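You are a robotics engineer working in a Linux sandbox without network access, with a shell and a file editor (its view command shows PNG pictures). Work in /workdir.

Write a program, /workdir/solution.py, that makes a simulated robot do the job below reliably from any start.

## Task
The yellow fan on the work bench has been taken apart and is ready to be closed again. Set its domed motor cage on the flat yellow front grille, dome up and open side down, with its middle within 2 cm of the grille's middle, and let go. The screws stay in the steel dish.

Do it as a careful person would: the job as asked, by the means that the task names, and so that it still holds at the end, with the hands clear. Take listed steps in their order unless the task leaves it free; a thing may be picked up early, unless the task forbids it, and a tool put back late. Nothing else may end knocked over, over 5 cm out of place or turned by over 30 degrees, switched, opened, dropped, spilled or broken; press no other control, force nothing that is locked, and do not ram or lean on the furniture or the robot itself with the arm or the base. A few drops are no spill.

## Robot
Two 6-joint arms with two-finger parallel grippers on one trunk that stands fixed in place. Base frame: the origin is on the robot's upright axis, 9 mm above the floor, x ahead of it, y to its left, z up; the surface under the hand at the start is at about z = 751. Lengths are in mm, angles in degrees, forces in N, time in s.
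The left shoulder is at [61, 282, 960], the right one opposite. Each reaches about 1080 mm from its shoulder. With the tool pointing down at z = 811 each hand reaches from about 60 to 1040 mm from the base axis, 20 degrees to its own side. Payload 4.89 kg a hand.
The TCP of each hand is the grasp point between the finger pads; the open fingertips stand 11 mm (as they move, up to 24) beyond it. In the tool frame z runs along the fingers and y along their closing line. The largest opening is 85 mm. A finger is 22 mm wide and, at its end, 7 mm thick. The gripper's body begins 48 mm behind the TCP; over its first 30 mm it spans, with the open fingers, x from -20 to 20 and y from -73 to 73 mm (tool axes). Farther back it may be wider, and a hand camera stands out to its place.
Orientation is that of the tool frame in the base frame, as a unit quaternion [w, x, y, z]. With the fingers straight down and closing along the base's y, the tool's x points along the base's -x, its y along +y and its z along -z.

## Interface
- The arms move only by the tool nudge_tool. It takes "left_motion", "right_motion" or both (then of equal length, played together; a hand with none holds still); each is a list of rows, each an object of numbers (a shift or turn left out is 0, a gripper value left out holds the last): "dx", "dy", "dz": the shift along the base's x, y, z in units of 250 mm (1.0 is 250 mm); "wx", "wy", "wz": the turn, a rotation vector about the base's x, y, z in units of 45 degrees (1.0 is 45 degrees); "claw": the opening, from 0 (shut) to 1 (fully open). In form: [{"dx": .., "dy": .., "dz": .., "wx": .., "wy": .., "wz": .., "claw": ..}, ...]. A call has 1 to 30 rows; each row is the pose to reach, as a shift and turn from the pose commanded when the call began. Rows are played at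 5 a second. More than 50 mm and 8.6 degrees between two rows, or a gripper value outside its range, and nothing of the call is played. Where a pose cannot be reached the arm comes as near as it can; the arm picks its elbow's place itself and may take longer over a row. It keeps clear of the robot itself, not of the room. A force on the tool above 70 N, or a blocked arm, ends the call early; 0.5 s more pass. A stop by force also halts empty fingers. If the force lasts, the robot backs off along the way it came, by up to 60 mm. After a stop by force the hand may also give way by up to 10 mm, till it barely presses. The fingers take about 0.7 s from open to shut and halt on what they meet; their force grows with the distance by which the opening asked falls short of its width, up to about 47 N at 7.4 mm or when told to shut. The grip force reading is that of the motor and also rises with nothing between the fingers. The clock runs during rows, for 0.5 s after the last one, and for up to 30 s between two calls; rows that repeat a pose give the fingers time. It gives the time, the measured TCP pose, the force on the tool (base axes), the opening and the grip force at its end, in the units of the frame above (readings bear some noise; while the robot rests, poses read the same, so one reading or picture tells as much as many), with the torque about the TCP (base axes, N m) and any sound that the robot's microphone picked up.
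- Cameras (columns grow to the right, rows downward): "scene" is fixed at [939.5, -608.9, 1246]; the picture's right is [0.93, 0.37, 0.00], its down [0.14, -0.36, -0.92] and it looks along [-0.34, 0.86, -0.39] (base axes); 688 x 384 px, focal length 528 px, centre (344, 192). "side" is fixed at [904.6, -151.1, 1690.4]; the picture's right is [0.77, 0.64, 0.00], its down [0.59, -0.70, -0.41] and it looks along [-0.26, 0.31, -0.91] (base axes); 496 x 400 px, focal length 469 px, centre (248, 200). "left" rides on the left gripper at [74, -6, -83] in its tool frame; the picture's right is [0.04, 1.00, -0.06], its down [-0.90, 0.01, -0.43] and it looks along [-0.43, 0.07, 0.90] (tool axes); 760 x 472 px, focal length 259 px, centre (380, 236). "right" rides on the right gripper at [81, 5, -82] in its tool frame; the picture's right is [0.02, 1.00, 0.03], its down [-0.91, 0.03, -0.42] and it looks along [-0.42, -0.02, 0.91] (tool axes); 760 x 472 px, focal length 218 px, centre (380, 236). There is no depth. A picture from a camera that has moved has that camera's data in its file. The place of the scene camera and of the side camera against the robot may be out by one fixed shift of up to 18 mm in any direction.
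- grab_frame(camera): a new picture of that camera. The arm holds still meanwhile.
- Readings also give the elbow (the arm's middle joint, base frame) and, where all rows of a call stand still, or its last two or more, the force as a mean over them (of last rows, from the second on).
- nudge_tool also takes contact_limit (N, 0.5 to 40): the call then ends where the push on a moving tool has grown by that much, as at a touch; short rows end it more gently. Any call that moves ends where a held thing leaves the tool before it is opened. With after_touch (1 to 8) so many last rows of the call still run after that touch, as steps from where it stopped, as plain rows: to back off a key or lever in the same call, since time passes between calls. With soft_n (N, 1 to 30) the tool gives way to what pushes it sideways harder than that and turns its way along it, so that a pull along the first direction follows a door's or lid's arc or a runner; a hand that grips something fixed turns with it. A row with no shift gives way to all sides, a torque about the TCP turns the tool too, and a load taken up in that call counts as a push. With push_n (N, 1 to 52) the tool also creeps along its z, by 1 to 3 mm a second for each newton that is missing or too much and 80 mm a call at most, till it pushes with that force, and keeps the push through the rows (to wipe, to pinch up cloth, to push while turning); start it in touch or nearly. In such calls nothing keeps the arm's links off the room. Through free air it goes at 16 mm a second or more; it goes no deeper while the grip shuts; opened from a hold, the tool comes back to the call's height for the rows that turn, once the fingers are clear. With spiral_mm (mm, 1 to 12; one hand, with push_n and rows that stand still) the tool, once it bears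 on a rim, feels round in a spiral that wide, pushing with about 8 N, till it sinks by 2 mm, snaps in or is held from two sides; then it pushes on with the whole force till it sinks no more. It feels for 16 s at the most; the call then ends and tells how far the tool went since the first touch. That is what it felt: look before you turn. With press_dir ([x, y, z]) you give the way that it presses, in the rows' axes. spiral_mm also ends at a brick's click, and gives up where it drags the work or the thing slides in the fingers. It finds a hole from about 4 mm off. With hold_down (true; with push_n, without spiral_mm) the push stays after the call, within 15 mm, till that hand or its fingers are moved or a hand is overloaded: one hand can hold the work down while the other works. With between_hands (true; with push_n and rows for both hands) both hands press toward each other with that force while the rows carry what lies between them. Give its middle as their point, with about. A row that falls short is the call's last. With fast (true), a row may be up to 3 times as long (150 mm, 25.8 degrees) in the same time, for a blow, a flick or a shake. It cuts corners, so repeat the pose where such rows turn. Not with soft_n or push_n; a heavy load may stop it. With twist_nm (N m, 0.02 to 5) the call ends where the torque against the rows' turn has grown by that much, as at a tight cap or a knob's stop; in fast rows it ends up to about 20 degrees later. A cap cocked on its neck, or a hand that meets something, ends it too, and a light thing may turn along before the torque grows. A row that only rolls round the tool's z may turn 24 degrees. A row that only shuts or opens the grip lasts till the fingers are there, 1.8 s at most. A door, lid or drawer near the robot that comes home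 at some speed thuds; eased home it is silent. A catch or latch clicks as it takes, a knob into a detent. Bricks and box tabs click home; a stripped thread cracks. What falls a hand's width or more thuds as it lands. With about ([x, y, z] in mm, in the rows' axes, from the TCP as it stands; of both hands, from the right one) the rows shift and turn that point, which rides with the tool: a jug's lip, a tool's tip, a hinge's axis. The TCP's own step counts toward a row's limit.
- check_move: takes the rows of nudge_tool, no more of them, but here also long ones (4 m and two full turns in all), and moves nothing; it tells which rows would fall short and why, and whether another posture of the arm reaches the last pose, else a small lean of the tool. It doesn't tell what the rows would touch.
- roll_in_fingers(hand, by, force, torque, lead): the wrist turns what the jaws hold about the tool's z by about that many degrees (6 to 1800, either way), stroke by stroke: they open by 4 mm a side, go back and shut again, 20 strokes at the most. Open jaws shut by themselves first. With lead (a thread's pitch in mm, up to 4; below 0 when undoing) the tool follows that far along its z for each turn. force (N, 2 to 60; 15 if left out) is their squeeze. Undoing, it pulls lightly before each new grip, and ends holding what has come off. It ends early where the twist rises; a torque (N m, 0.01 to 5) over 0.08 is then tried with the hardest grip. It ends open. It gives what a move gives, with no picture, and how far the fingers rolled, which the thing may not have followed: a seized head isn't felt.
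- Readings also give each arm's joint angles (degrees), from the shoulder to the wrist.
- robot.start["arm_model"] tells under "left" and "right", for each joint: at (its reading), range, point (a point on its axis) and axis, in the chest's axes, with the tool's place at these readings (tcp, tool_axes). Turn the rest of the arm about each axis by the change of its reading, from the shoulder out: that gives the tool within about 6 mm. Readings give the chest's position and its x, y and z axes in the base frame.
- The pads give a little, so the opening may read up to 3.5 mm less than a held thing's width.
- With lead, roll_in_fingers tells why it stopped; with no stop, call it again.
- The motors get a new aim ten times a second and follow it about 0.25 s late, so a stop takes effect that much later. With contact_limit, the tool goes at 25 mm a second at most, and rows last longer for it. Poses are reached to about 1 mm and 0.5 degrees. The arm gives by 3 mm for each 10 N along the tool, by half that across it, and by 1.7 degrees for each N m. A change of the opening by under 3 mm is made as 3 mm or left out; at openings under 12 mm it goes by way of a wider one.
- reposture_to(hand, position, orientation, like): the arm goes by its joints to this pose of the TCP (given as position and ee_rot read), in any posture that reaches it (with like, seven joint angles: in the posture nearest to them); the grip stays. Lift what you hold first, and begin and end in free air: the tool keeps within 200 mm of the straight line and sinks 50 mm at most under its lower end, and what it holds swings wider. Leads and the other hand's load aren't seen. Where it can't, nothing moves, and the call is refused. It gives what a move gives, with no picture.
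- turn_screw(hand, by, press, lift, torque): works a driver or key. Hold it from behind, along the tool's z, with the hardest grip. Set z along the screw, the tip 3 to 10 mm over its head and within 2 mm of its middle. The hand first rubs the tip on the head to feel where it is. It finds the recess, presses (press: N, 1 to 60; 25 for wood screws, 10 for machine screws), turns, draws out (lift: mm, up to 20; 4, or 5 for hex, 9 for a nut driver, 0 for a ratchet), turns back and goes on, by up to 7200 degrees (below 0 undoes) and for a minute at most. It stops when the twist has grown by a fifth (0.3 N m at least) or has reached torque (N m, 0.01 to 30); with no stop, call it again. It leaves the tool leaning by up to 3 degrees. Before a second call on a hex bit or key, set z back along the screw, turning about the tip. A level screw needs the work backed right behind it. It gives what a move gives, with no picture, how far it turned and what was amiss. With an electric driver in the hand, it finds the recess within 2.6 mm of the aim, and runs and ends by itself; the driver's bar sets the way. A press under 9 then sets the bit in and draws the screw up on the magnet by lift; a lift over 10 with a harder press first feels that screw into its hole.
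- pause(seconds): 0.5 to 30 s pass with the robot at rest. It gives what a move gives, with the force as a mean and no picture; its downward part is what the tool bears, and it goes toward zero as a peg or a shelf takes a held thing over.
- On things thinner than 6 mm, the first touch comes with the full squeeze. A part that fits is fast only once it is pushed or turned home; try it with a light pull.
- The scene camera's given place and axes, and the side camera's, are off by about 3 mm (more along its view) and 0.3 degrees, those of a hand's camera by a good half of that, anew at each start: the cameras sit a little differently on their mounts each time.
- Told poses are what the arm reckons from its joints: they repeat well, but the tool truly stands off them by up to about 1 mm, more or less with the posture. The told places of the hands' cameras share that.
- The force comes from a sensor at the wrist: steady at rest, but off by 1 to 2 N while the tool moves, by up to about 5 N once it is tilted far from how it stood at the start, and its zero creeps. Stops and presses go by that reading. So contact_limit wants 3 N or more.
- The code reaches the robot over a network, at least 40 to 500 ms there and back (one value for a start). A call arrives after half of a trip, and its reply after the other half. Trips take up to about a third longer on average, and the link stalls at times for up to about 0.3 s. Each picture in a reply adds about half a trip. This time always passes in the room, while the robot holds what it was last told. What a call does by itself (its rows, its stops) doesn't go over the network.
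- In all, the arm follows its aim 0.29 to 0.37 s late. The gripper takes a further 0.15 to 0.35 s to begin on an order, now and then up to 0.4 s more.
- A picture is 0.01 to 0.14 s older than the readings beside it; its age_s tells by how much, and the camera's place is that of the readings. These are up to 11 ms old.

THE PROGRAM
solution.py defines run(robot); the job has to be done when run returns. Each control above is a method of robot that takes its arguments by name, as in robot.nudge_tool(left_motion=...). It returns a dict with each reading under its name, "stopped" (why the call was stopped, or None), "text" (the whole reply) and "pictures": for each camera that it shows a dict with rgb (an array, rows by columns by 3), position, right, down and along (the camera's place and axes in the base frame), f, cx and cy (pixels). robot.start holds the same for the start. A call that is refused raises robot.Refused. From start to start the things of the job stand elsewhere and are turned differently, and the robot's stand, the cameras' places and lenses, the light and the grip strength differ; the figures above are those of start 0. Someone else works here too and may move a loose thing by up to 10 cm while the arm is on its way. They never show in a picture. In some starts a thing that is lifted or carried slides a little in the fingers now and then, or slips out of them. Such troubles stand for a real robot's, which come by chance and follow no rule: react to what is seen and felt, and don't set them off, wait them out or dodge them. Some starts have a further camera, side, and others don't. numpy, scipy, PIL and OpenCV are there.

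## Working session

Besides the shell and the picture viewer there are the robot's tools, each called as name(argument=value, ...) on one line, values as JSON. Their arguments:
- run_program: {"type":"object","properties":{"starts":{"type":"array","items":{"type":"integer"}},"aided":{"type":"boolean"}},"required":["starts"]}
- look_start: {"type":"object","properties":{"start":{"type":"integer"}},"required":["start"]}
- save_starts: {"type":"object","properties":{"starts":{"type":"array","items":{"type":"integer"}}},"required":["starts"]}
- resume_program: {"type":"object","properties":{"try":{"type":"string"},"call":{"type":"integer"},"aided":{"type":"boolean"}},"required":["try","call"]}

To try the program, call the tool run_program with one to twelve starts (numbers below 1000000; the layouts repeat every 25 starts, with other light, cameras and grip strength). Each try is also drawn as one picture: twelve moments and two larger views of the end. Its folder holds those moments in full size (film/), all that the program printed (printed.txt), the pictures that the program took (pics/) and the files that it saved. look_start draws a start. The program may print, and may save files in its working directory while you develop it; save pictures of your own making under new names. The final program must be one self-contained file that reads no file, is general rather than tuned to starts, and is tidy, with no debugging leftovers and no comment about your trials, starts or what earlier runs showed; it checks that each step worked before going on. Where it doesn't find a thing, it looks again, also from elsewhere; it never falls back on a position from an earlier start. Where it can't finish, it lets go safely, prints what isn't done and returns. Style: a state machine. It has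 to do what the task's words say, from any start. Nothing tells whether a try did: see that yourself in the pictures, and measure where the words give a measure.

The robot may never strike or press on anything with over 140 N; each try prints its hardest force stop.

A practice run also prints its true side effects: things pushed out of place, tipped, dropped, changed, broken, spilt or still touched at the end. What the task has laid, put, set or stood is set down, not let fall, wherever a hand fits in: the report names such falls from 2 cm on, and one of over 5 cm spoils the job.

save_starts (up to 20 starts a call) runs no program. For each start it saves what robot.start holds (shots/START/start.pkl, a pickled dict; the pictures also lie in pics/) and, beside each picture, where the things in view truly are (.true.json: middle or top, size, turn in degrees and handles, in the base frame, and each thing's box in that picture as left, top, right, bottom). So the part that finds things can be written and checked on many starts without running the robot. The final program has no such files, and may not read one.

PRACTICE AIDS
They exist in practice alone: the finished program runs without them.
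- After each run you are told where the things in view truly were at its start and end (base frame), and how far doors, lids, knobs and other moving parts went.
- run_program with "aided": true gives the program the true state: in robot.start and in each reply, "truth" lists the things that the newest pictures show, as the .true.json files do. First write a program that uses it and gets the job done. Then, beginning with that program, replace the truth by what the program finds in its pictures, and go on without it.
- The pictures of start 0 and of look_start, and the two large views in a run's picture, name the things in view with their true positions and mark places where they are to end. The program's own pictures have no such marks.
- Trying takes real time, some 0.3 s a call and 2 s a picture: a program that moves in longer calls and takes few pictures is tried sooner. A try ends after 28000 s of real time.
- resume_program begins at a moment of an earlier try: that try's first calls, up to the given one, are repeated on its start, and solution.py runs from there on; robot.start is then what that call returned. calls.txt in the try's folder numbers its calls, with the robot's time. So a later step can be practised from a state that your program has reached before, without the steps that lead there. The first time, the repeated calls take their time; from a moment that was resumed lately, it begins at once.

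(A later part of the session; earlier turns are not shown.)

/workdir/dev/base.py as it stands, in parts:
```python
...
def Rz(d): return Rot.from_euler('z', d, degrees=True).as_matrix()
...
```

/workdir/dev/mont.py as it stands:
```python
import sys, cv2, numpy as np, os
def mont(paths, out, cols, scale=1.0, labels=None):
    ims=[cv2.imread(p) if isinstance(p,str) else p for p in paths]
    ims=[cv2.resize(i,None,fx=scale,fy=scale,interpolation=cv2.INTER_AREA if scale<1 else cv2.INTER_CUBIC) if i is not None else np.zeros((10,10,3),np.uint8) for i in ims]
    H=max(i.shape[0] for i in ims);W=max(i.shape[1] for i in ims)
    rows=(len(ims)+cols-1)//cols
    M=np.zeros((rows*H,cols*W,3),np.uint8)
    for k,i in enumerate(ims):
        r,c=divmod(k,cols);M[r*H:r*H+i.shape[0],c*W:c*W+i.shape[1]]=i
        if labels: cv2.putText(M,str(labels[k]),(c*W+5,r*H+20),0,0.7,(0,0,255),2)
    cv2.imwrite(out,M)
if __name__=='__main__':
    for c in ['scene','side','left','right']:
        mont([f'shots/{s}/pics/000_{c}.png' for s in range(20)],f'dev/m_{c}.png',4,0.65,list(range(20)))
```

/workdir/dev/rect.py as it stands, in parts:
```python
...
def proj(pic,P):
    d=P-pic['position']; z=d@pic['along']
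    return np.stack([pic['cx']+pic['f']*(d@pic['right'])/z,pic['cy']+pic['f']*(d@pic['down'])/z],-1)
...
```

View /workdir/dev/a.png

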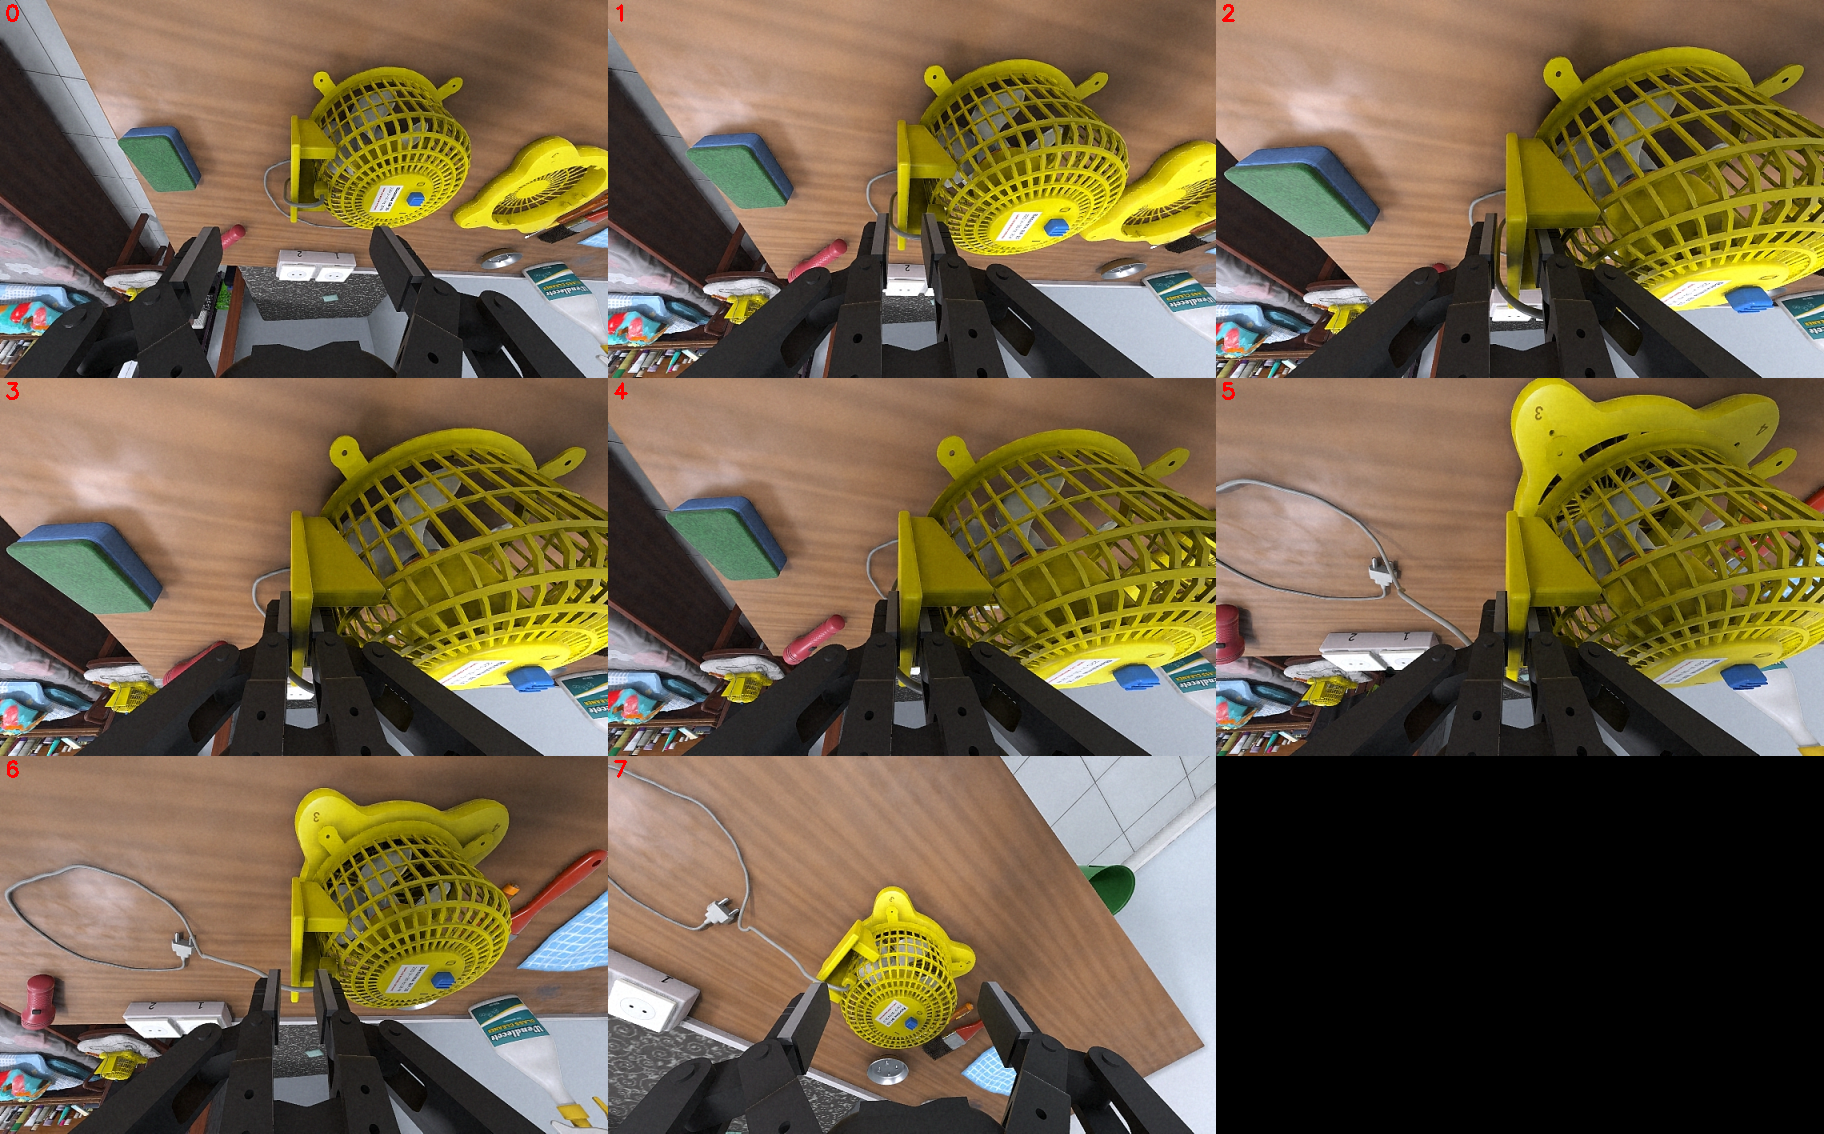

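View /workdir/runs/003_start0/film.png

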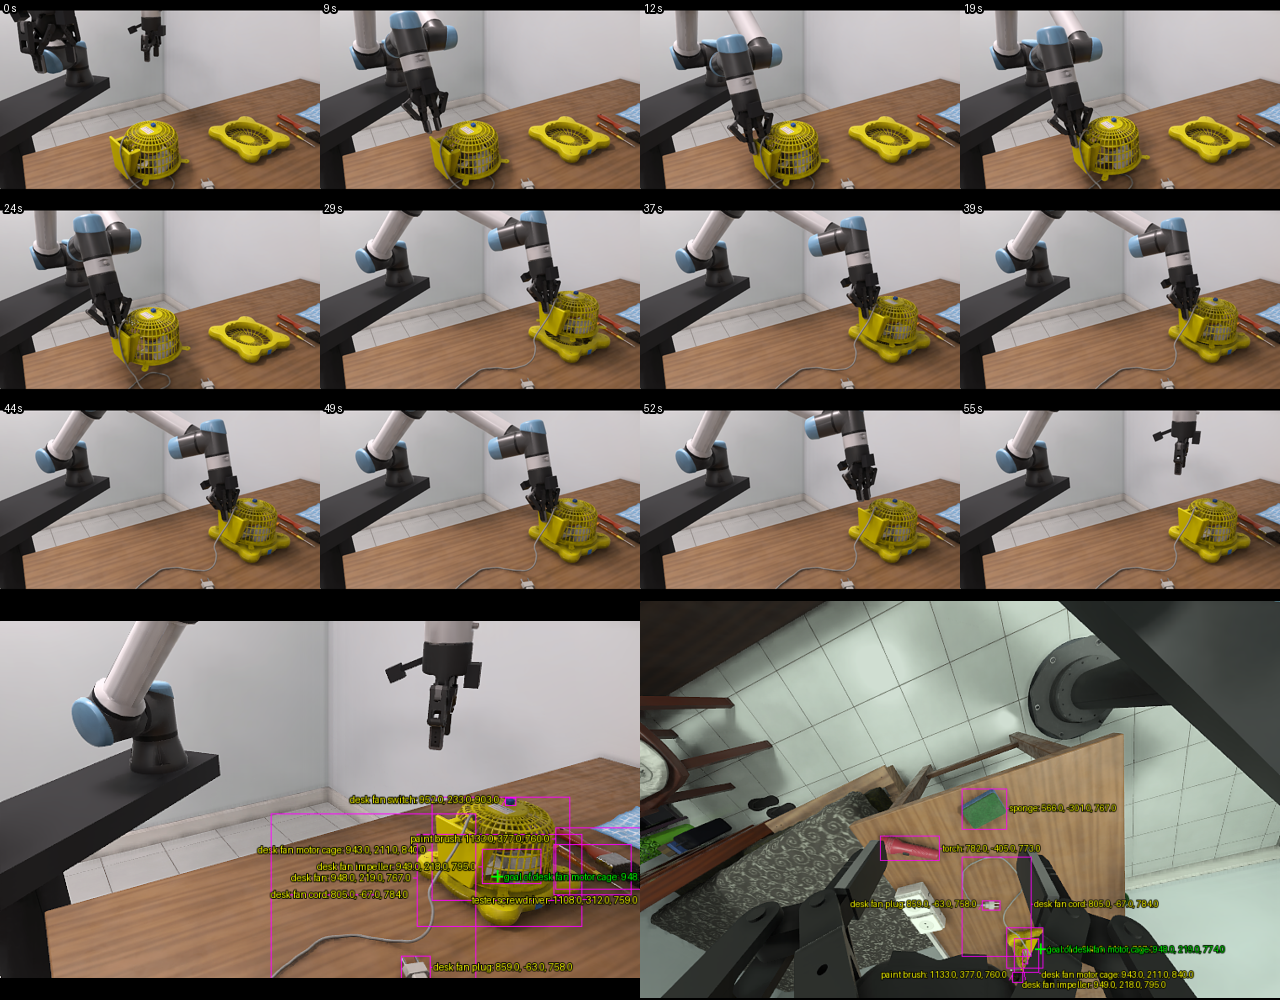

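```bash
cd /workdir; cat > dev/data.py <<'E'
import pickle, json, glob, numpy as np
from base import Rz
def start(s):
    st=pickle.load(open(f'/workdir/shots/{s}/start.pkl','rb')); T={}
    for f in glob.glob(f'/workdir/shots/{s}/pics/*.true.json'):
        for x in json.load(open(f))['things']: T[x['name']]=x
    return st,T
def poses(T):
    from scipy.spatial.transform import Rotation as Rot
    C=np.eye(4);G=np.eye(4)
    if 'desk fan' in T:
        G[:3,:3]=Rz(T['desk fan']['yaw']);G[:3,3]=np.array(T['desk fan']['centre'])-[0,0,16]
    else: G=None
    if 'desk fan impeller' in T and 'desk fan motor cage' in T:
        a=np.array(T['desk fan impeller']['axis'],float);a/=np.linalg.norm(a)
        v=np.cross([0,0,1],a); s=np.linalg.norm(v)
        tilt=Rot.from_rotvec(v/s*np.arctan2(s,a[2])).as_matrix() if s>1e-6 else np.eye(3)
        C[:3,:3]=tilt@Rz(T['desk fan motor cage']['yaw']-90);C[:3,3]=np.array(T['desk fan impeller']['pivot'])-19*a
    else: C=None
    return C,G
E
python3 - <<'E'
import sys
sys.path.insert(0,'dev')
from rect import *
from data import *
ims=[];lab=[]
def yel(rgb):
    f=cv2.GaussianBlur(rgb.astype(np.float32),(0,0),.6);r,g,b=cv2.split(f)
    return (np.minimum(r,g)-b)/(np.maximum(r,g)+12)
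for s in range(20):
    st,T=start(s);C,G=poses(T);o=f'{s:2d} '
    for c,p in st['pictures'].items():
        y=yel(p['rgb']);H,W=y.shape
        a=np.radians(np.arange(0,360,5))
        def samp(P):
            q=np.round(proj(p,P)).astype(int);k=(q[:,0]>0)&(q[:,0]<W)&(q[:,1]>0)&(q[:,1]<H);return y[q[k,1],q[k,0]]
        tb=samp(np.c_[230*np.cos(a),230*np.sin(a),0*a]+(C[:3,3]+G[:3,3])/2)
        tb=tb[tb>.08]
        o+=f'{c} tb {np.median(tb) if len(tb) else 0:.2f} y {np.percentile(y,99):.2f} | '
        if (s,c) in [(9,'right'),(7,'right'),(18,'right'),(14,'right'),(6,'right'),(16,'scene'),(14,'side'),(17,'side'),(13,'scene'),(19,'right'),(16,'right'),(15,'right')]:
            ims.append(cv2.applyColorMap((np.clip(y,0,1)*255).astype(np.uint8),cv2.COLORMAP_TURBO));lab.append(f'{s}{c}')
    print(o)
mont(ims,'dev/a.png',4,.6,lab)
E
```

```text
 0 scene tb 0.60 y 0.78 | right tb 0.23 y 0.78 | left tb 0.19 y 0.84 | side tb 0.20 y 0.73 | 
 1 scene tb 0.21 y 0.65 | right tb 0.20 y 0.62 | left tb 0.28 y 0.73 | side tb 0.28 y 0.78 | 
 2 scene tb 0.14 y 0.57 | right tb 0.23 y 0.60 | left tb 0.29 y 0.77 | side tb 0.19 y 0.64 | 
 3 scene tb 0.19 y 0.69 | right tb 0.25 y 0.82 | left tb 0.24 y 0.81 | side tb 0.23 y 0.85 | 
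 4 scene tb 0.40 y 0.70 | right tb 0.26 y 0.68 | left tb 0.36 y 0.85 | side tb 0.22 y 0.64 | 
 5 scene tb 0.33 y 0.86 | right tb 0.19 y 0.65 | left tb 0.15 y 0.73 | side tb 0.15 y 0.79 | 
 6 scene tb 0.24 y 0.71 | right tb 0.32 y 0.81 | left tb 0.29 y 0.77 | side tb 0.23 y 0.72 | 
 7 scene tb 0.24 y 0.73 | right tb 0.30 y 0.84 | left tb 0.24 y 0.76 | side tb 0.24 y 0.73 | 
 8 scene tb 0.19 y 0.71 | right tb 0.21 y 0.68 | left tb 0.20 y 0.73 | side tb 0.12 y 0.62 | 
 9 scene tb 0.16 y 0.58 | right tb 0.28 y 0.79 | left tb 0.24 y 0.74 | side tb 0.25 y 0.74 | 
10 scene tb 0.21 y 0.61 | right tb 0.24 y 0.72 | left tb 0.24 y 0.66 | side tb 0.19 y 0.84 | 
11 scene tb 0.18 y 0.61 | right tb 0.24 y 0.76 | left tb 0.22 y 0.70 | side tb 0.14 y 0.61 | 
12 scene tb 0.29 y 0.75 | right tb 0.24 y 0.61 | left tb 0.29 y 0.76 | side tb 0.24 y 0.71 | 
13 scene tb 0.23 y 0.81 | right tb 0.27 y 0.77 | left tb 0.19 y 0.70 | side tb 0.23 y 0.81 | 
14 scene tb 0.33 y 0.75 | right tb 0.34 y 0.80 | left tb 0.32 y 0.76 | side tb 0.32 y 0.76 | 
15 scene tb 0.28 y 0.84 | right tb 0.25 y 0.76 | left tb 0.24 y 0.79 | side tb 0.27 y 0.75 | 
16 scene tb 0.29 y 0.69 | right tb 0.30 y 0.65 | left tb 0.33 y 0.71 | side tb 0.31 y 0.76 | 
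17 scene tb 0.19 y 0.62 | right tb 0.16 y 0.73 | left tb 0.20 y 0.71 | side tb 0.35 y 0.49 | 
18 scene tb 0.31 y 0.71 | right tb 0.34 y 0.73 | left tb 0.35 y 0.76 | side tb 0.35 y 0.86 | 
19 scene tb 0.46 y 0.70 | right tb 0.31 y 0.70 | left tb 0.27 y 0.69 | side tb 0.30 y 0.83 | 
```

View /workdir/dev/a.png

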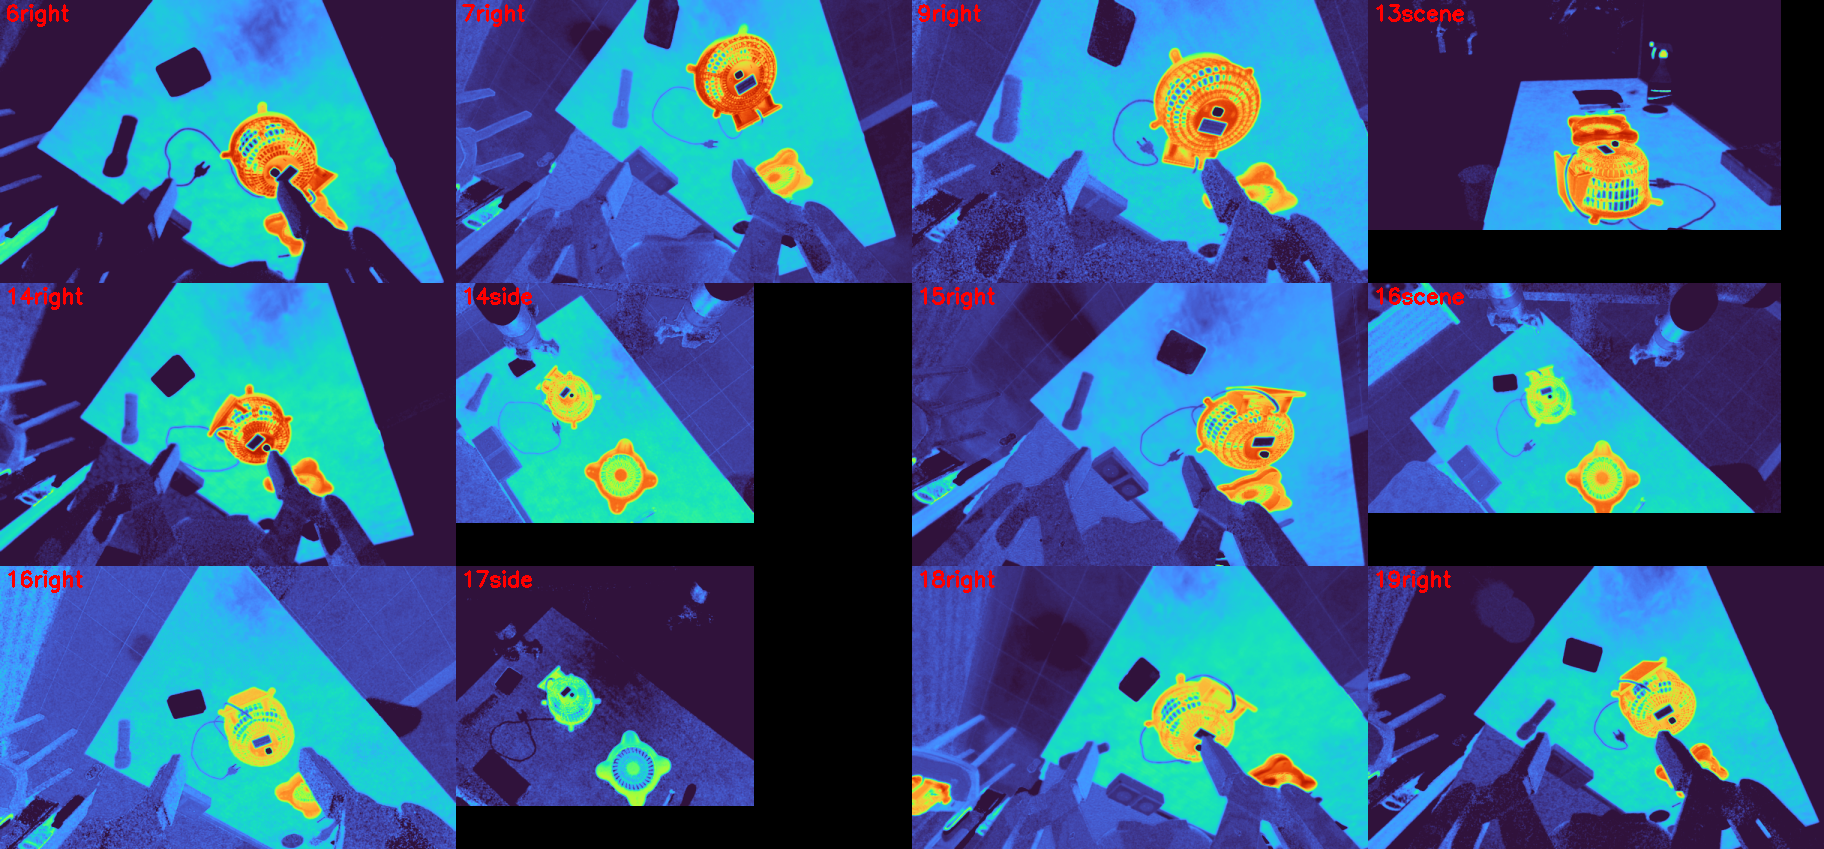

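```bash
cd /workdir; cat > dev/vis0.py <<'E'
import numpy as np, cv2
from scipy.spatial.transform import Rotation

def rot(v): return Rotation.from_rotvec(np.radians(np.asarray(v, float))).as_matrix()
def rot_z(d): return rot([0, 0, d])
def frame(R, p):
    T = np.eye(4); T[:3, :3] = R; T[:3, 3] = p; return T
def apply(T, P): return np.asarray(P, float) @ T[:3, :3].T + T[:3, 3]
def circle(r, z, at=(0, 0), n=48):
    a = np.arange(n) * 2 * np.pi / n
    return np.c_[at[0] + r * np.cos(a), at[1] + r * np.sin(a), np.full(n, z)]
def box(xs, ys, zs): return np.array([[x, y, z] for x in xs for y in ys for z in zs], float)
def four(P): return [P @ rot_z(a).T for a in (45, 135, 225, 315)]

CAGE0 = dict(r0=82, r1=81, r2=79, r3=77, r4=73, r5=65, r6=51, r7=35, ztop=128, fr=90, fz0=12, fz1=18, tr=108, tw=8, tz0=12, tz1=16,
             px0=100, px1=108, pw1=54, pz1=117, pw0=35, pz0=23, lx=68, ly0=33, ly1=45, lz=108, lbx=84, lby0=21, lby1=33, lbz=27,
             ax0=5, ax1=24, ay=17, sx0=-18.5, sx1=-8.5, sy0=-10, sy1=2, sz=137)
def cage_parts(p):
    globals().update(p)
    dome = np.vstack([circle(r, z) for r, z in ((r0, 18), (r1, 45), (r2, 70), (r3, 90), (r4, 100), (r5, 110), (r6, 120), (r7, 126), (27, ztop))])
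    flange = np.vstack([circle(fr, fz0), circle(fr, fz1)])
    tab = np.vstack([circle(tw, z, (x, 0), 12) for x in (86, tr) for z in (tz0, tz1)])
    plate = np.vstack([box((px0, px1), (-pw1, pw1), [pz1]), box((px0, px1), (-pw0, pw0), [pz0])])
    leg = np.vstack([box((lx, 102), (ly0, ly1), [lz]), box((lbx, 102), (lby0, lby1), [lbz])])
    boss = box((66, 82), (-8, 8), (98, 114))
    return [dome, flange, *four(tab), plate, leg, leg * [1, -1, 1], boss], [box((ax0, ax1), (-ay, ay), [ztop]), box((sx0, sx1), (sy0, sy1), (ztop, sz))]
GR0 = dict(R0=97, R1=99, R2=97, c=109, l0=27, l1=29, l2=27, nx=85, n0=38, n1=40, n2=38, zb=2, zt=31)
def grille_parts(p):
    globals().update(p)
    ring = np.vstack([circle(r, z) for r, z in ((R0, zb), (R1, 16), (R2, zt))])
    lobe = np.vstack([circle(r, z, (c, 0), 24) for r, z in ((l0, zb), (l1, 16), (l2, zt))] + [box([nx], (-n, n), [z]) for n, z in ((n0, zb), (n1, 16), (n2, zt))])
    return [ring, *four(lobe)], []

class View:
    def __init__(self, pic):
        self.eye = np.array(pic['position'], float)
        self.axes = np.array([pic['right'], pic['down'], pic['along']], float)
        self.f = pic['f']; self.centre = np.array([pic['cx'], pic['cy']]) - 0.5
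        self.rgb = pic['rgb']
        r, g, b = cv2.split(cv2.GaussianBlur(pic['rgb'].astype(np.float32), (0, 0), 0.6))
        y = (np.minimum(r, g) - b) / (np.maximum(r, g) + 12)
        self.yellow = np.clip(y / max(np.percentile(y, 99.5), 0.5), 0, 1).astype(np.float32)
    def project(self, P):
        c = (P - self.eye) @ self.axes.T
        return self.centre + self.f * c[..., :2] / np.maximum(c[..., 2:], 1), c[..., 2]
    def read(self, img, uv):
        q = uv.astype(np.float32)
        return cv2.remap(img, q[..., 0], q[..., 1], cv2.INTER_LINEAR, borderMode=cv2.BORDER_REPLICATE)

def samples(view, T, parts, marks, step=3.):
    cover = np.zeros(view.yellow.shape, np.uint8); out = []
    for k, V in enumerate(parts + marks):
        uv, d = view.project(apply(T, V))
        if d.min() < 10: continue
        h = cv2.convexHull(uv.astype(np.float32), returnPoints=False)[:, 0]
        if k < len(parts): cv2.fillConvexPoly(cover, np.round(uv[h] * 8).astype(np.int32), 1, shift=3)
        j = np.roll(h, -1); e = uv[j] - uv[h]; L = np.linalg.norm(e, axis=1); S = np.r_[0, np.cumsum(L)]
        s = np.arange(step / 2, S[-1], step); i = np.searchsorted(S, s) - 1; t = (s - S[i]) / L[i]
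        n = np.c_[e[i, 1], -e[i, 0]] / L[i, None]
        P = V[h[i]] * (1 - t[:, None]) + V[j[i]] * t[:, None]
        out.append(np.c_[np.full(len(s), k), h[i], j[i], t, P, n])
    if not out: return np.zeros((0, 9))
    A = np.vstack(out); uv, _ = view.project(apply(T, A[:, 4:7]))
    H, W = cover.shape
    ok = (uv > 4).all(1) & (uv < [W - 5, H - 5]).all(1)
    cv_ = view.read(cover, uv[:, None] + A[:, None, 7:9] * np.array([1.5, 3, 4.5])[None, :, None]).max(1)
    return A[ok & ((cv_ == 0) | (A[:, 0] >= len(parts)))]

def search(view, uv, n, mark, reach):
    t = np.arange(-reach - 4, reach + 4.01, 0.5)
    prof = view.read(view.yellow, uv[:, None] + n[:, None] * t[None, :, None])
    prof = np.where(mark[:, None], prof[:, ::-1], prof)
    win = np.lib.stride_tricks.sliding_window_view(prof, 17, axis=1)
    inside = win[..., 4:7].mean(-1); outside = win[..., 11:].max(-1)
    tt = t[8:-8]
    gain = (inside - outside) * (inside > 0.55)
    k = np.argmax(gain * np.exp(-0.5 * (tt / (reach + 1)) ** 2), 1); r = np.arange(len(k))
    w = win[r, k]; hi = w[:, 3:9].max(1); lo = w[:, 11:14].mean(1)
    frac = np.clip((w[:, 5:12] - lo[:, None]) / np.maximum(hi - lo, 1e-3)[:, None], 0, 1)
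    off = tt[k] - 1.75 + 0.5 * frac.sum(1)
    return np.where(mark, -off, off), gain[r, k] > 0.2

def draw(view, T, parts, marks, scale=2):
    im = cv2.resize(view.rgb[:, :, ::-1], None, fx=scale, fy=scale, interpolation=cv2.INTER_CUBIC)
    A = samples(view, T, parts, marks); uv, _ = view.project(apply(T, A[:, 4:7]))
    off, ok = search(view, uv, A[:, 7:9], A[:, 0] >= len(parts), 3)
    for q, o, k in zip(uv, off, ok):
        cv2.circle(im, tuple(np.round((q + .5) * scale - .5).astype(int)), 1, (255, 0, 0) if k and abs(o) < 1 else (255, 0, 255) if k else (0, 0, 255), -1)
    return im, uv
E
cat > dev/shape.py <<'E'
import sys,pickle
sys.path.insert(0,'dev')
from vis0 import *
from scipy.optimize import least_squares
from mont import mont
from data import *
L=pickle.load(open('runs/002_start0/log.pkl','rb')); L3=pickle.load(open('runs/003_start0/log.pkl','rb'))
def tr(l): return poses({t['name']:t for t in l['truth']})
st,T=start(0);C0,G0=poses(T)
cg=[[(View(L[i]['pic'])) for i in range(1,13)],C0]
def bundle(sets,p0,mk,out):
    keys=list(p0);x=np.array([p0[k] for k in keys],float);x0=x.copy()
    D=np.zeros((len(sets),6))
    def TT(i,d): return frame(rot(d[3:])@sets[i][1][:3,:3],sets[i][1][:3,3]+d[:3])
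    for reach in (5,4,3,2,2,2):
        obs=[];parts,marks=mk(dict(zip(keys,x)))
        for i,(vs,_) in enumerate(sets):
            for v in vs:
                A=samples(v,TT(i,D[i]),parts,marks)
                if len(A)==0: continue
                uv,_=v.project(apply(TT(i,D[i]),A[:,4:7]));off,ok=search(v,uv,A[:,7:9],A[:,0]>=len(parts),reach)
                obs.append((i,v,A[ok],(uv+A[:,7:9]*off[:,None])[ok]))
        def res(z):
            parts,marks=mk(dict(zip(keys,z[:len(keys)])));al=parts+marks;base=np.r_[0,np.cumsum([len(a) for a in al])];V=np.vstack(al)
            d=z[len(keys):].reshape(-1,6);r=[]
            for i,v,A,q in obs:
                b=base[A[:,0].astype(int)];P=V[b+A[:,1].astype(int)]*(1-A[:,3:4])+V[b+A[:,2].astype(int)]*A[:,3:4]
                r.append(((v.project(apply(TT(i,d[i]),P))[0]-q)*A[:,7:9]).sum(1))
            return np.concatenate(r+[(z[:len(keys)]-x0)*.4,(d*[.3,.3,1,6,6,1]).ravel()])
        s=least_squares(res,np.r_[x,D.ravel()],loss='soft_l1',f_scale=.5,max_nfev=8)
        x=s.x[:len(keys)];D=s.x[len(keys):].reshape(-1,6)
    print({k:round(float(v),1) for k,v in zip(keys,x)});print(np.round(D,1),np.median(abs(s.fun)))
    parts,marks=mk(dict(zip(keys,x)));ims=[]
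    for i,(vs,_) in enumerate(sets):
        for v in vs:
            im,uv=draw(v,TT(i,D[i]),parts,marks)
            if len(uv)==0: continue
            a=np.maximum(uv.min(0)*2-15,0).astype(int);b=(uv.max(0)*2+15).astype(int);im=im[a[1]:b[1],a[0]:b[0]]
            ims.append(cv2.resize(im,None,fx=480/max(im.shape),fy=480/max(im.shape),interpolation=cv2.INTER_AREA))
    mont(ims[:12],out,4)
sets=[cg,[[View(l['pic']) for l in L3 if l['cam']=='left'][:2],C0]]
gs=[[[View(L[i]['pic']) for i in range(13,18)],G0],[[View(L[i]['pic']) for i in (1,2,9,12)],G0]]
for s in (3,7,9,15,13,11):
    st,T=start(s);C,G=poses(T);sets.append([[View(st['pictures']['right'])],C])
for s in (3,4,5,13,19):
    st,T=start(s);C,G=poses(T)
bundle(sets,CAGE0,cage_parts,'dev/a.png')
bundle(gs,GR0,grille_parts,'dev/b.png')
E
time python3 dev/shape.py
```

```text
{'r0': 82.6, 'r1': 81.0, 'r2': 79.0, 'r3': 81.3, 'r4': 73.0, 'r5': 69.4, 'r6': 49.5, 'r7': 29.0, 'ztop': 120.2, 'fr': 92.1, 'fz0': 9.3, 'fz1': 15.3, 'tr': 107.6, 'tw': 9.2, 'tz0': 11.3, 'tz1': 14.3, 'px0': 99.8, 'px1': 108.0, 'pw1': 54.4, 'pz1': 108.6, 'pw0': 35.4, 'pz0': 15.3, 'lx': 68.0, 'ly0': 33.0, 'ly1': 46.9, 'lz': 97.0, 'lbx': 83.8, 'lby0': 17.9, 'lby1': 31.2, 'lbz': 14.7, 'ax0': 1.8, 'ax1': 24.9, 'ay': 20.4, 'sx0': -19.3, 'sx1': -8.0, 'sy0': -12.3, 'sy1': 0.6, 'sz': 129.1}
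[[ 0.4 -2.1  8.3 -0.4  0.2  0.4]
 [ 1.2 -0.8  8.4  0.   0.3  0. ]
 [-0.6 -1.9 10.8 -0.  -0.1  0.2]
 [ 0.1 -1.6 12.1  0.1 -0.4 -0.3]
 [-2.4 -1.3 10.8 -0.1 -0.2  0.4]
 [ 0.9 -2.8  4.6 -0.1  0.2  0.1]
 [-2.  -0.4 14.8  0.   0.   0.5]
 [ 1.5 -0.8  8.1  0.1 -0.2 -0.3]] 0.44471487119050274
{'R0': 97.5, 'R1': 101.3, 'R2': 99.0, 'c': 109.5, 'l0': 26.1, 'l1': 29.1, 'l2': 27.5, 'nx': 86.6, 'n0': 38.5, 'n1': 39.8, 'n2': 39.6, 'zb': 2.6, 'zt': 29.8}
[[ 1.3 -0.6 -0.4  0.2  0.2 -0.5]
 [ 0.8 -2.3 -0.  -0.1 -0.3 -0.5]] 0.3636868276965455
real	0m6.189s
user	0m9.649s
sys	0m0.323s
```

View /workdir/dev/a.png

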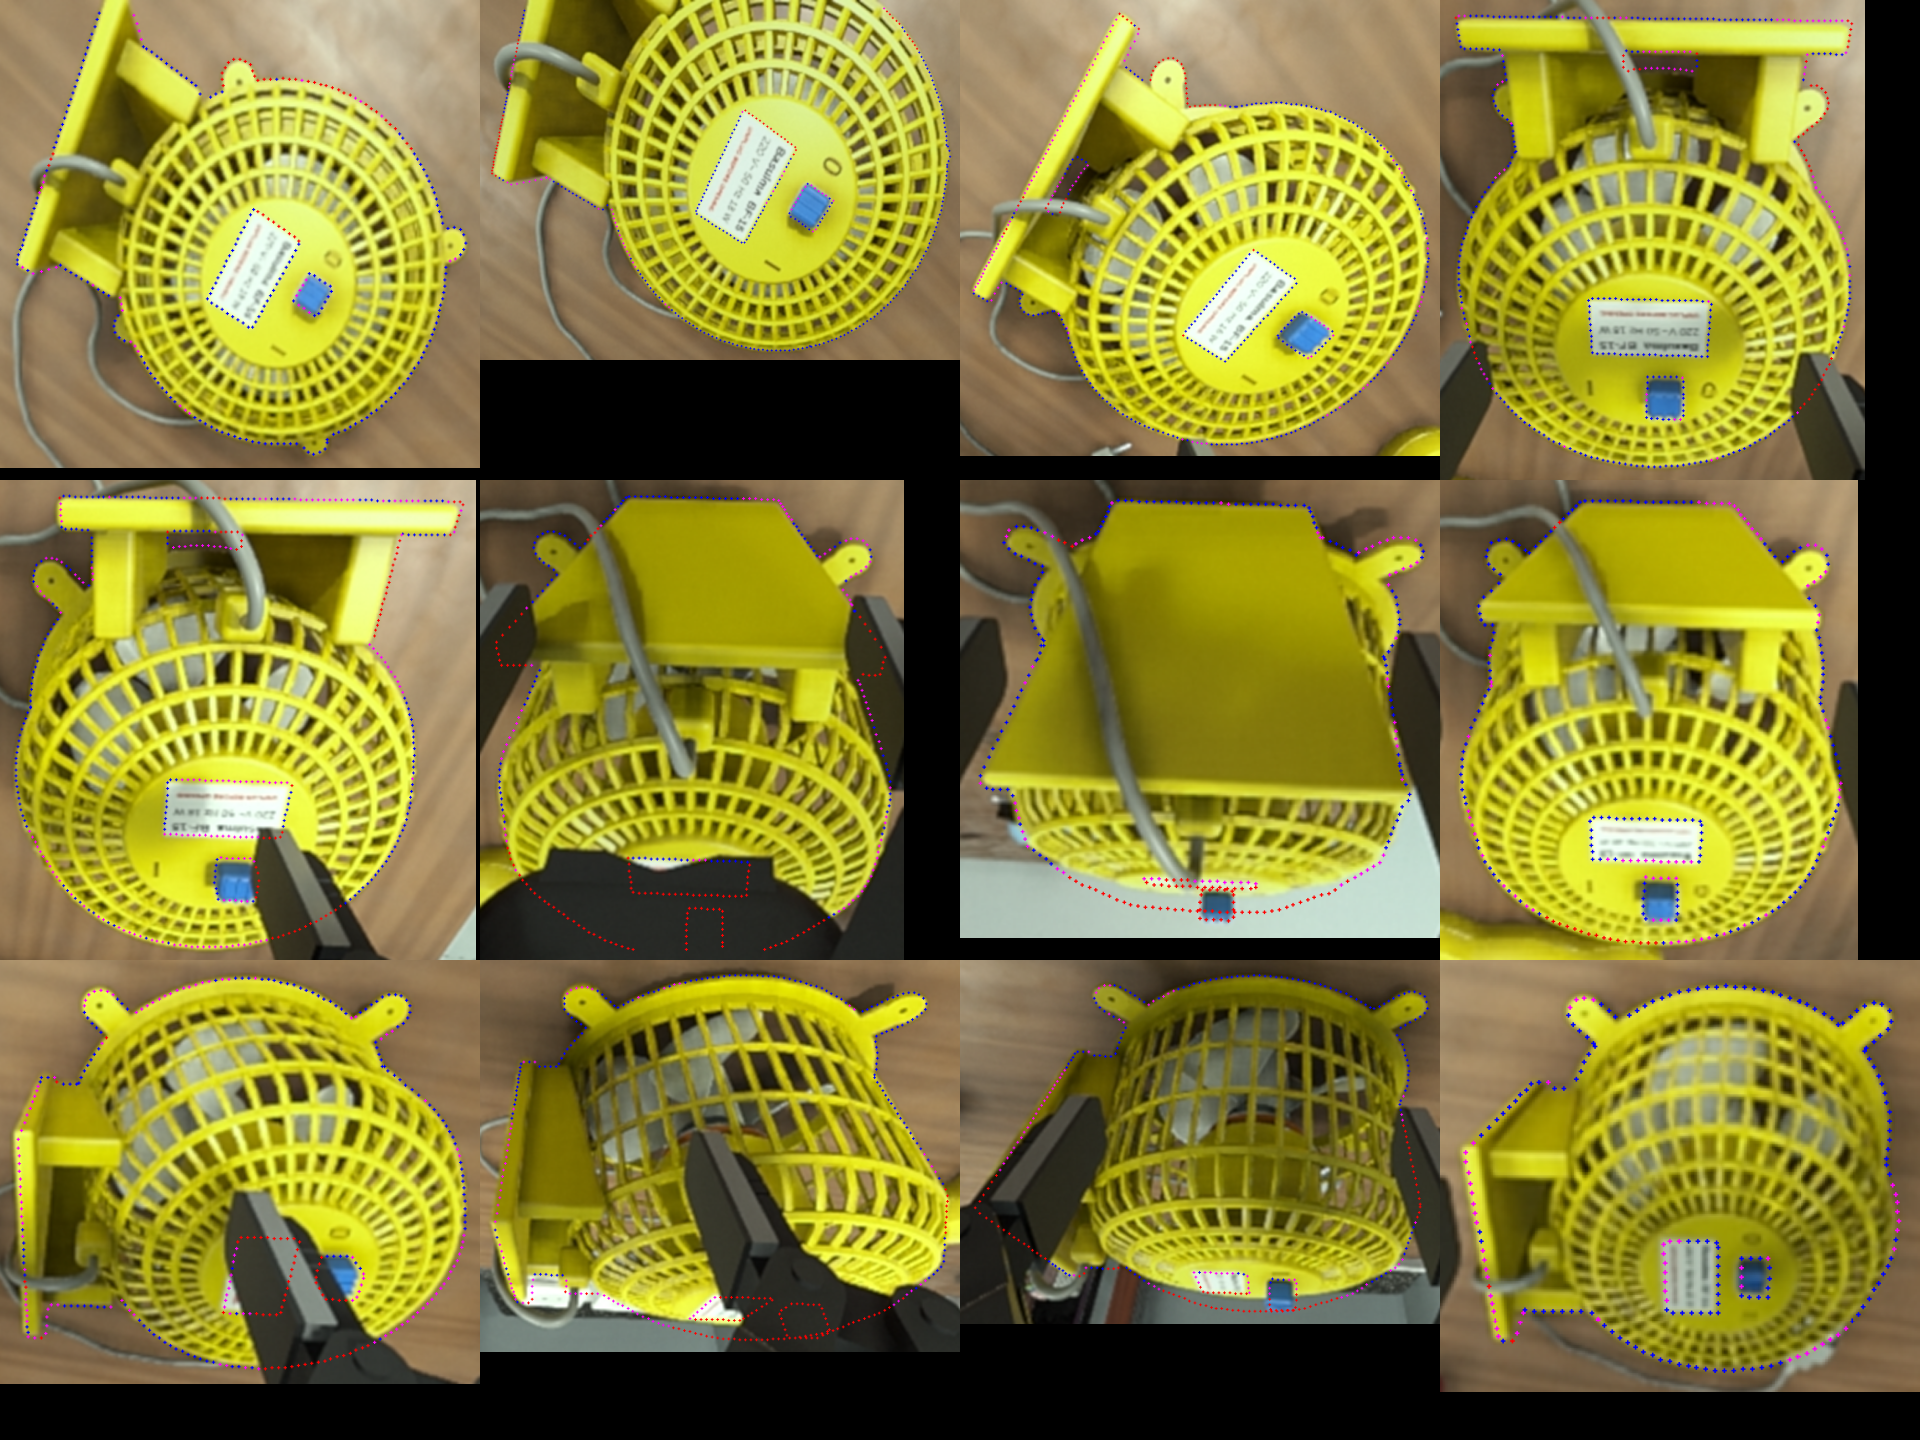

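```bash
cd /workdir; python3 - <<'E'
s=open('dev/vis0.py').read()
s=s.replace("CAGE0 = dict(r0=82, r1=81, r2=79, r3=77, r4=73, r5=65, r6=51, r7=35, ztop=128, fr=90, fz0=12, fz1=18, tr=108, tw=8, tz0=12, tz1=16,","CAGE0 = dict(r0=82, r1=81, r3=80, z3=97, r4=76, z4=106, r5=68, z5=114, r6=52, z6=122, ztop=128, fr=91, fz0=16, fz1=22, tr=108, tw=8.5, tz0=18, tz1=21,")
s=s.replace("((r0, 18), (r1, 45), (r2, 70), (r3, 90), (r4, 100), (r5, 110), (r6, 120), (r7, 126), (27, ztop))","((r0, 20), (r1, 60), (r3, z3), (r4, z4), (r5, z5), (r6, z6), (30, ztop))")
s=s.replace("ax0=5, ax1=24, ay=17, sx0=-18.5, sx1=-8.5, sy0=-10, sy1=2","ax0=2, ax1=24.5, ay=20, sx0=-19, sx1=-8, sy0=-12, sy1=0")
open('dev/vis0.py','w').write(s)
s=open('dev/shape.py').read()
s=s.replace("def TT(i,d): return frame(rot(d[3:])@sets[i][1][:3,:3],sets[i][1][:3,3]+d[:3])",
"""def TT(i,d,v):
        Cw=frame(v.axes.T,v.eye)
        return Cw@frame(rot(d[3:]),d[:3])@np.linalg.inv(Cw)@sets[i][1]""")
s=s.replace("TT(i,D[i])","TT(i,D[i],v)").replace("TT(i,d[i])","TT(i,d[i],v)").replace("[.3,.3,1,6,6,1]","[1,1,1,8,8,8]")
s=s.replace("for s in (3,7,9,15,13,11):","for s in (3,7,9,15,13,11,10,14,16,17,19,6):")
open('dev/shape.py','w').write(s)
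E
time python3 dev/shape.py
```

```text
{'r0': 83.9, 'r1': 81.0, 'r3': 81.0, 'z3': 101.0, 'r4': 75.8, 'z4': 110.7, 'r5': 69.8, 'z5': 118.7, 'r6': 56.9, 'z6': 124.0, 'ztop': 129.1, 'fr': 92.6, 'fz0': 19.3, 'fz1': 23.6, 'tr': 107.9, 'tw': 9.5, 'tz0': 20.4, 'tz1': 23.0, 'px0': 100.9, 'px1': 108.8, 'pw1': 54.9, 'pz1': 117.4, 'pw0': 34.8, 'pz0': 23.8, 'lx': 67.9, 'ly0': 33.0, 'ly1': 47.2, 'lz': 106.7, 'lbx': 84.0, 'lby0': 17.8, 'lby1': 32.1, 'lbz': 25.8, 'ax0': 1.4, 'ax1': 24.6, 'ay': 20.6, 'sx0': -19.8, 'sx1': -8.4, 'sy0': -12.3, 'sy1': 0.4, 'sz': 138.2}
[[-1.5 -0.8  1.5 -0.2 -0.1 -0.1]
 [ 0.3  1.3  2.4  0.1 -0.  -0. ]
 [-1.3  0.3 -1.2 -0.1  0.  -0.1]
 [-0.7  0.1 -1.2 -0.  -0.1  0.1]
 [-0.3 -0.7 -1.7 -0.  -0.  -0.4]
 [-0.2 -0.1  4.4  0.  -0.3 -0. ]
 [-0.1  0.8 -3.9 -0.  -0.  -0.2]
 [-0.2  0.2  1.1 -0.  -0.1  0.1]
 [-1.   0.4 -3.6 -0.2  0.  -0. ]
 [-2.5  0.1  2.5  0.  -0.1 -0.2]
 [-0.2  2.4  0.1 -0.1  0.   0.1]
 [-0.1  0.2  0.4  0.   0.2  0. ]
 [ 0.1 -0.1  3.1  0.   0.  -0. ]
 [-2.6 -0.8  0.4 -0.  -0.2 -0.1]] 0.2867028298275807
{'R0': 97.5, 'R1': 101.1, 'R2': 99.1, 'c': 109.3, 'l0': 26.2, 'l1': 29.2, 'l2': 27.6, 'nx': 86.0, 'n0': 38.5, 'n1': 39.5, 'n2': 39.9, 'zb': 3.5, 'zt': 30.8}
[[ 1.3  0.9  2.2  0.1 -0.5  0.3]
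 [-0.6 -1.9 -0.2 -0.3 -0.3  0.1]] 0.2946821630086266
real	0m10.709s
user	0m16.468s
sys	0m0.238s
```

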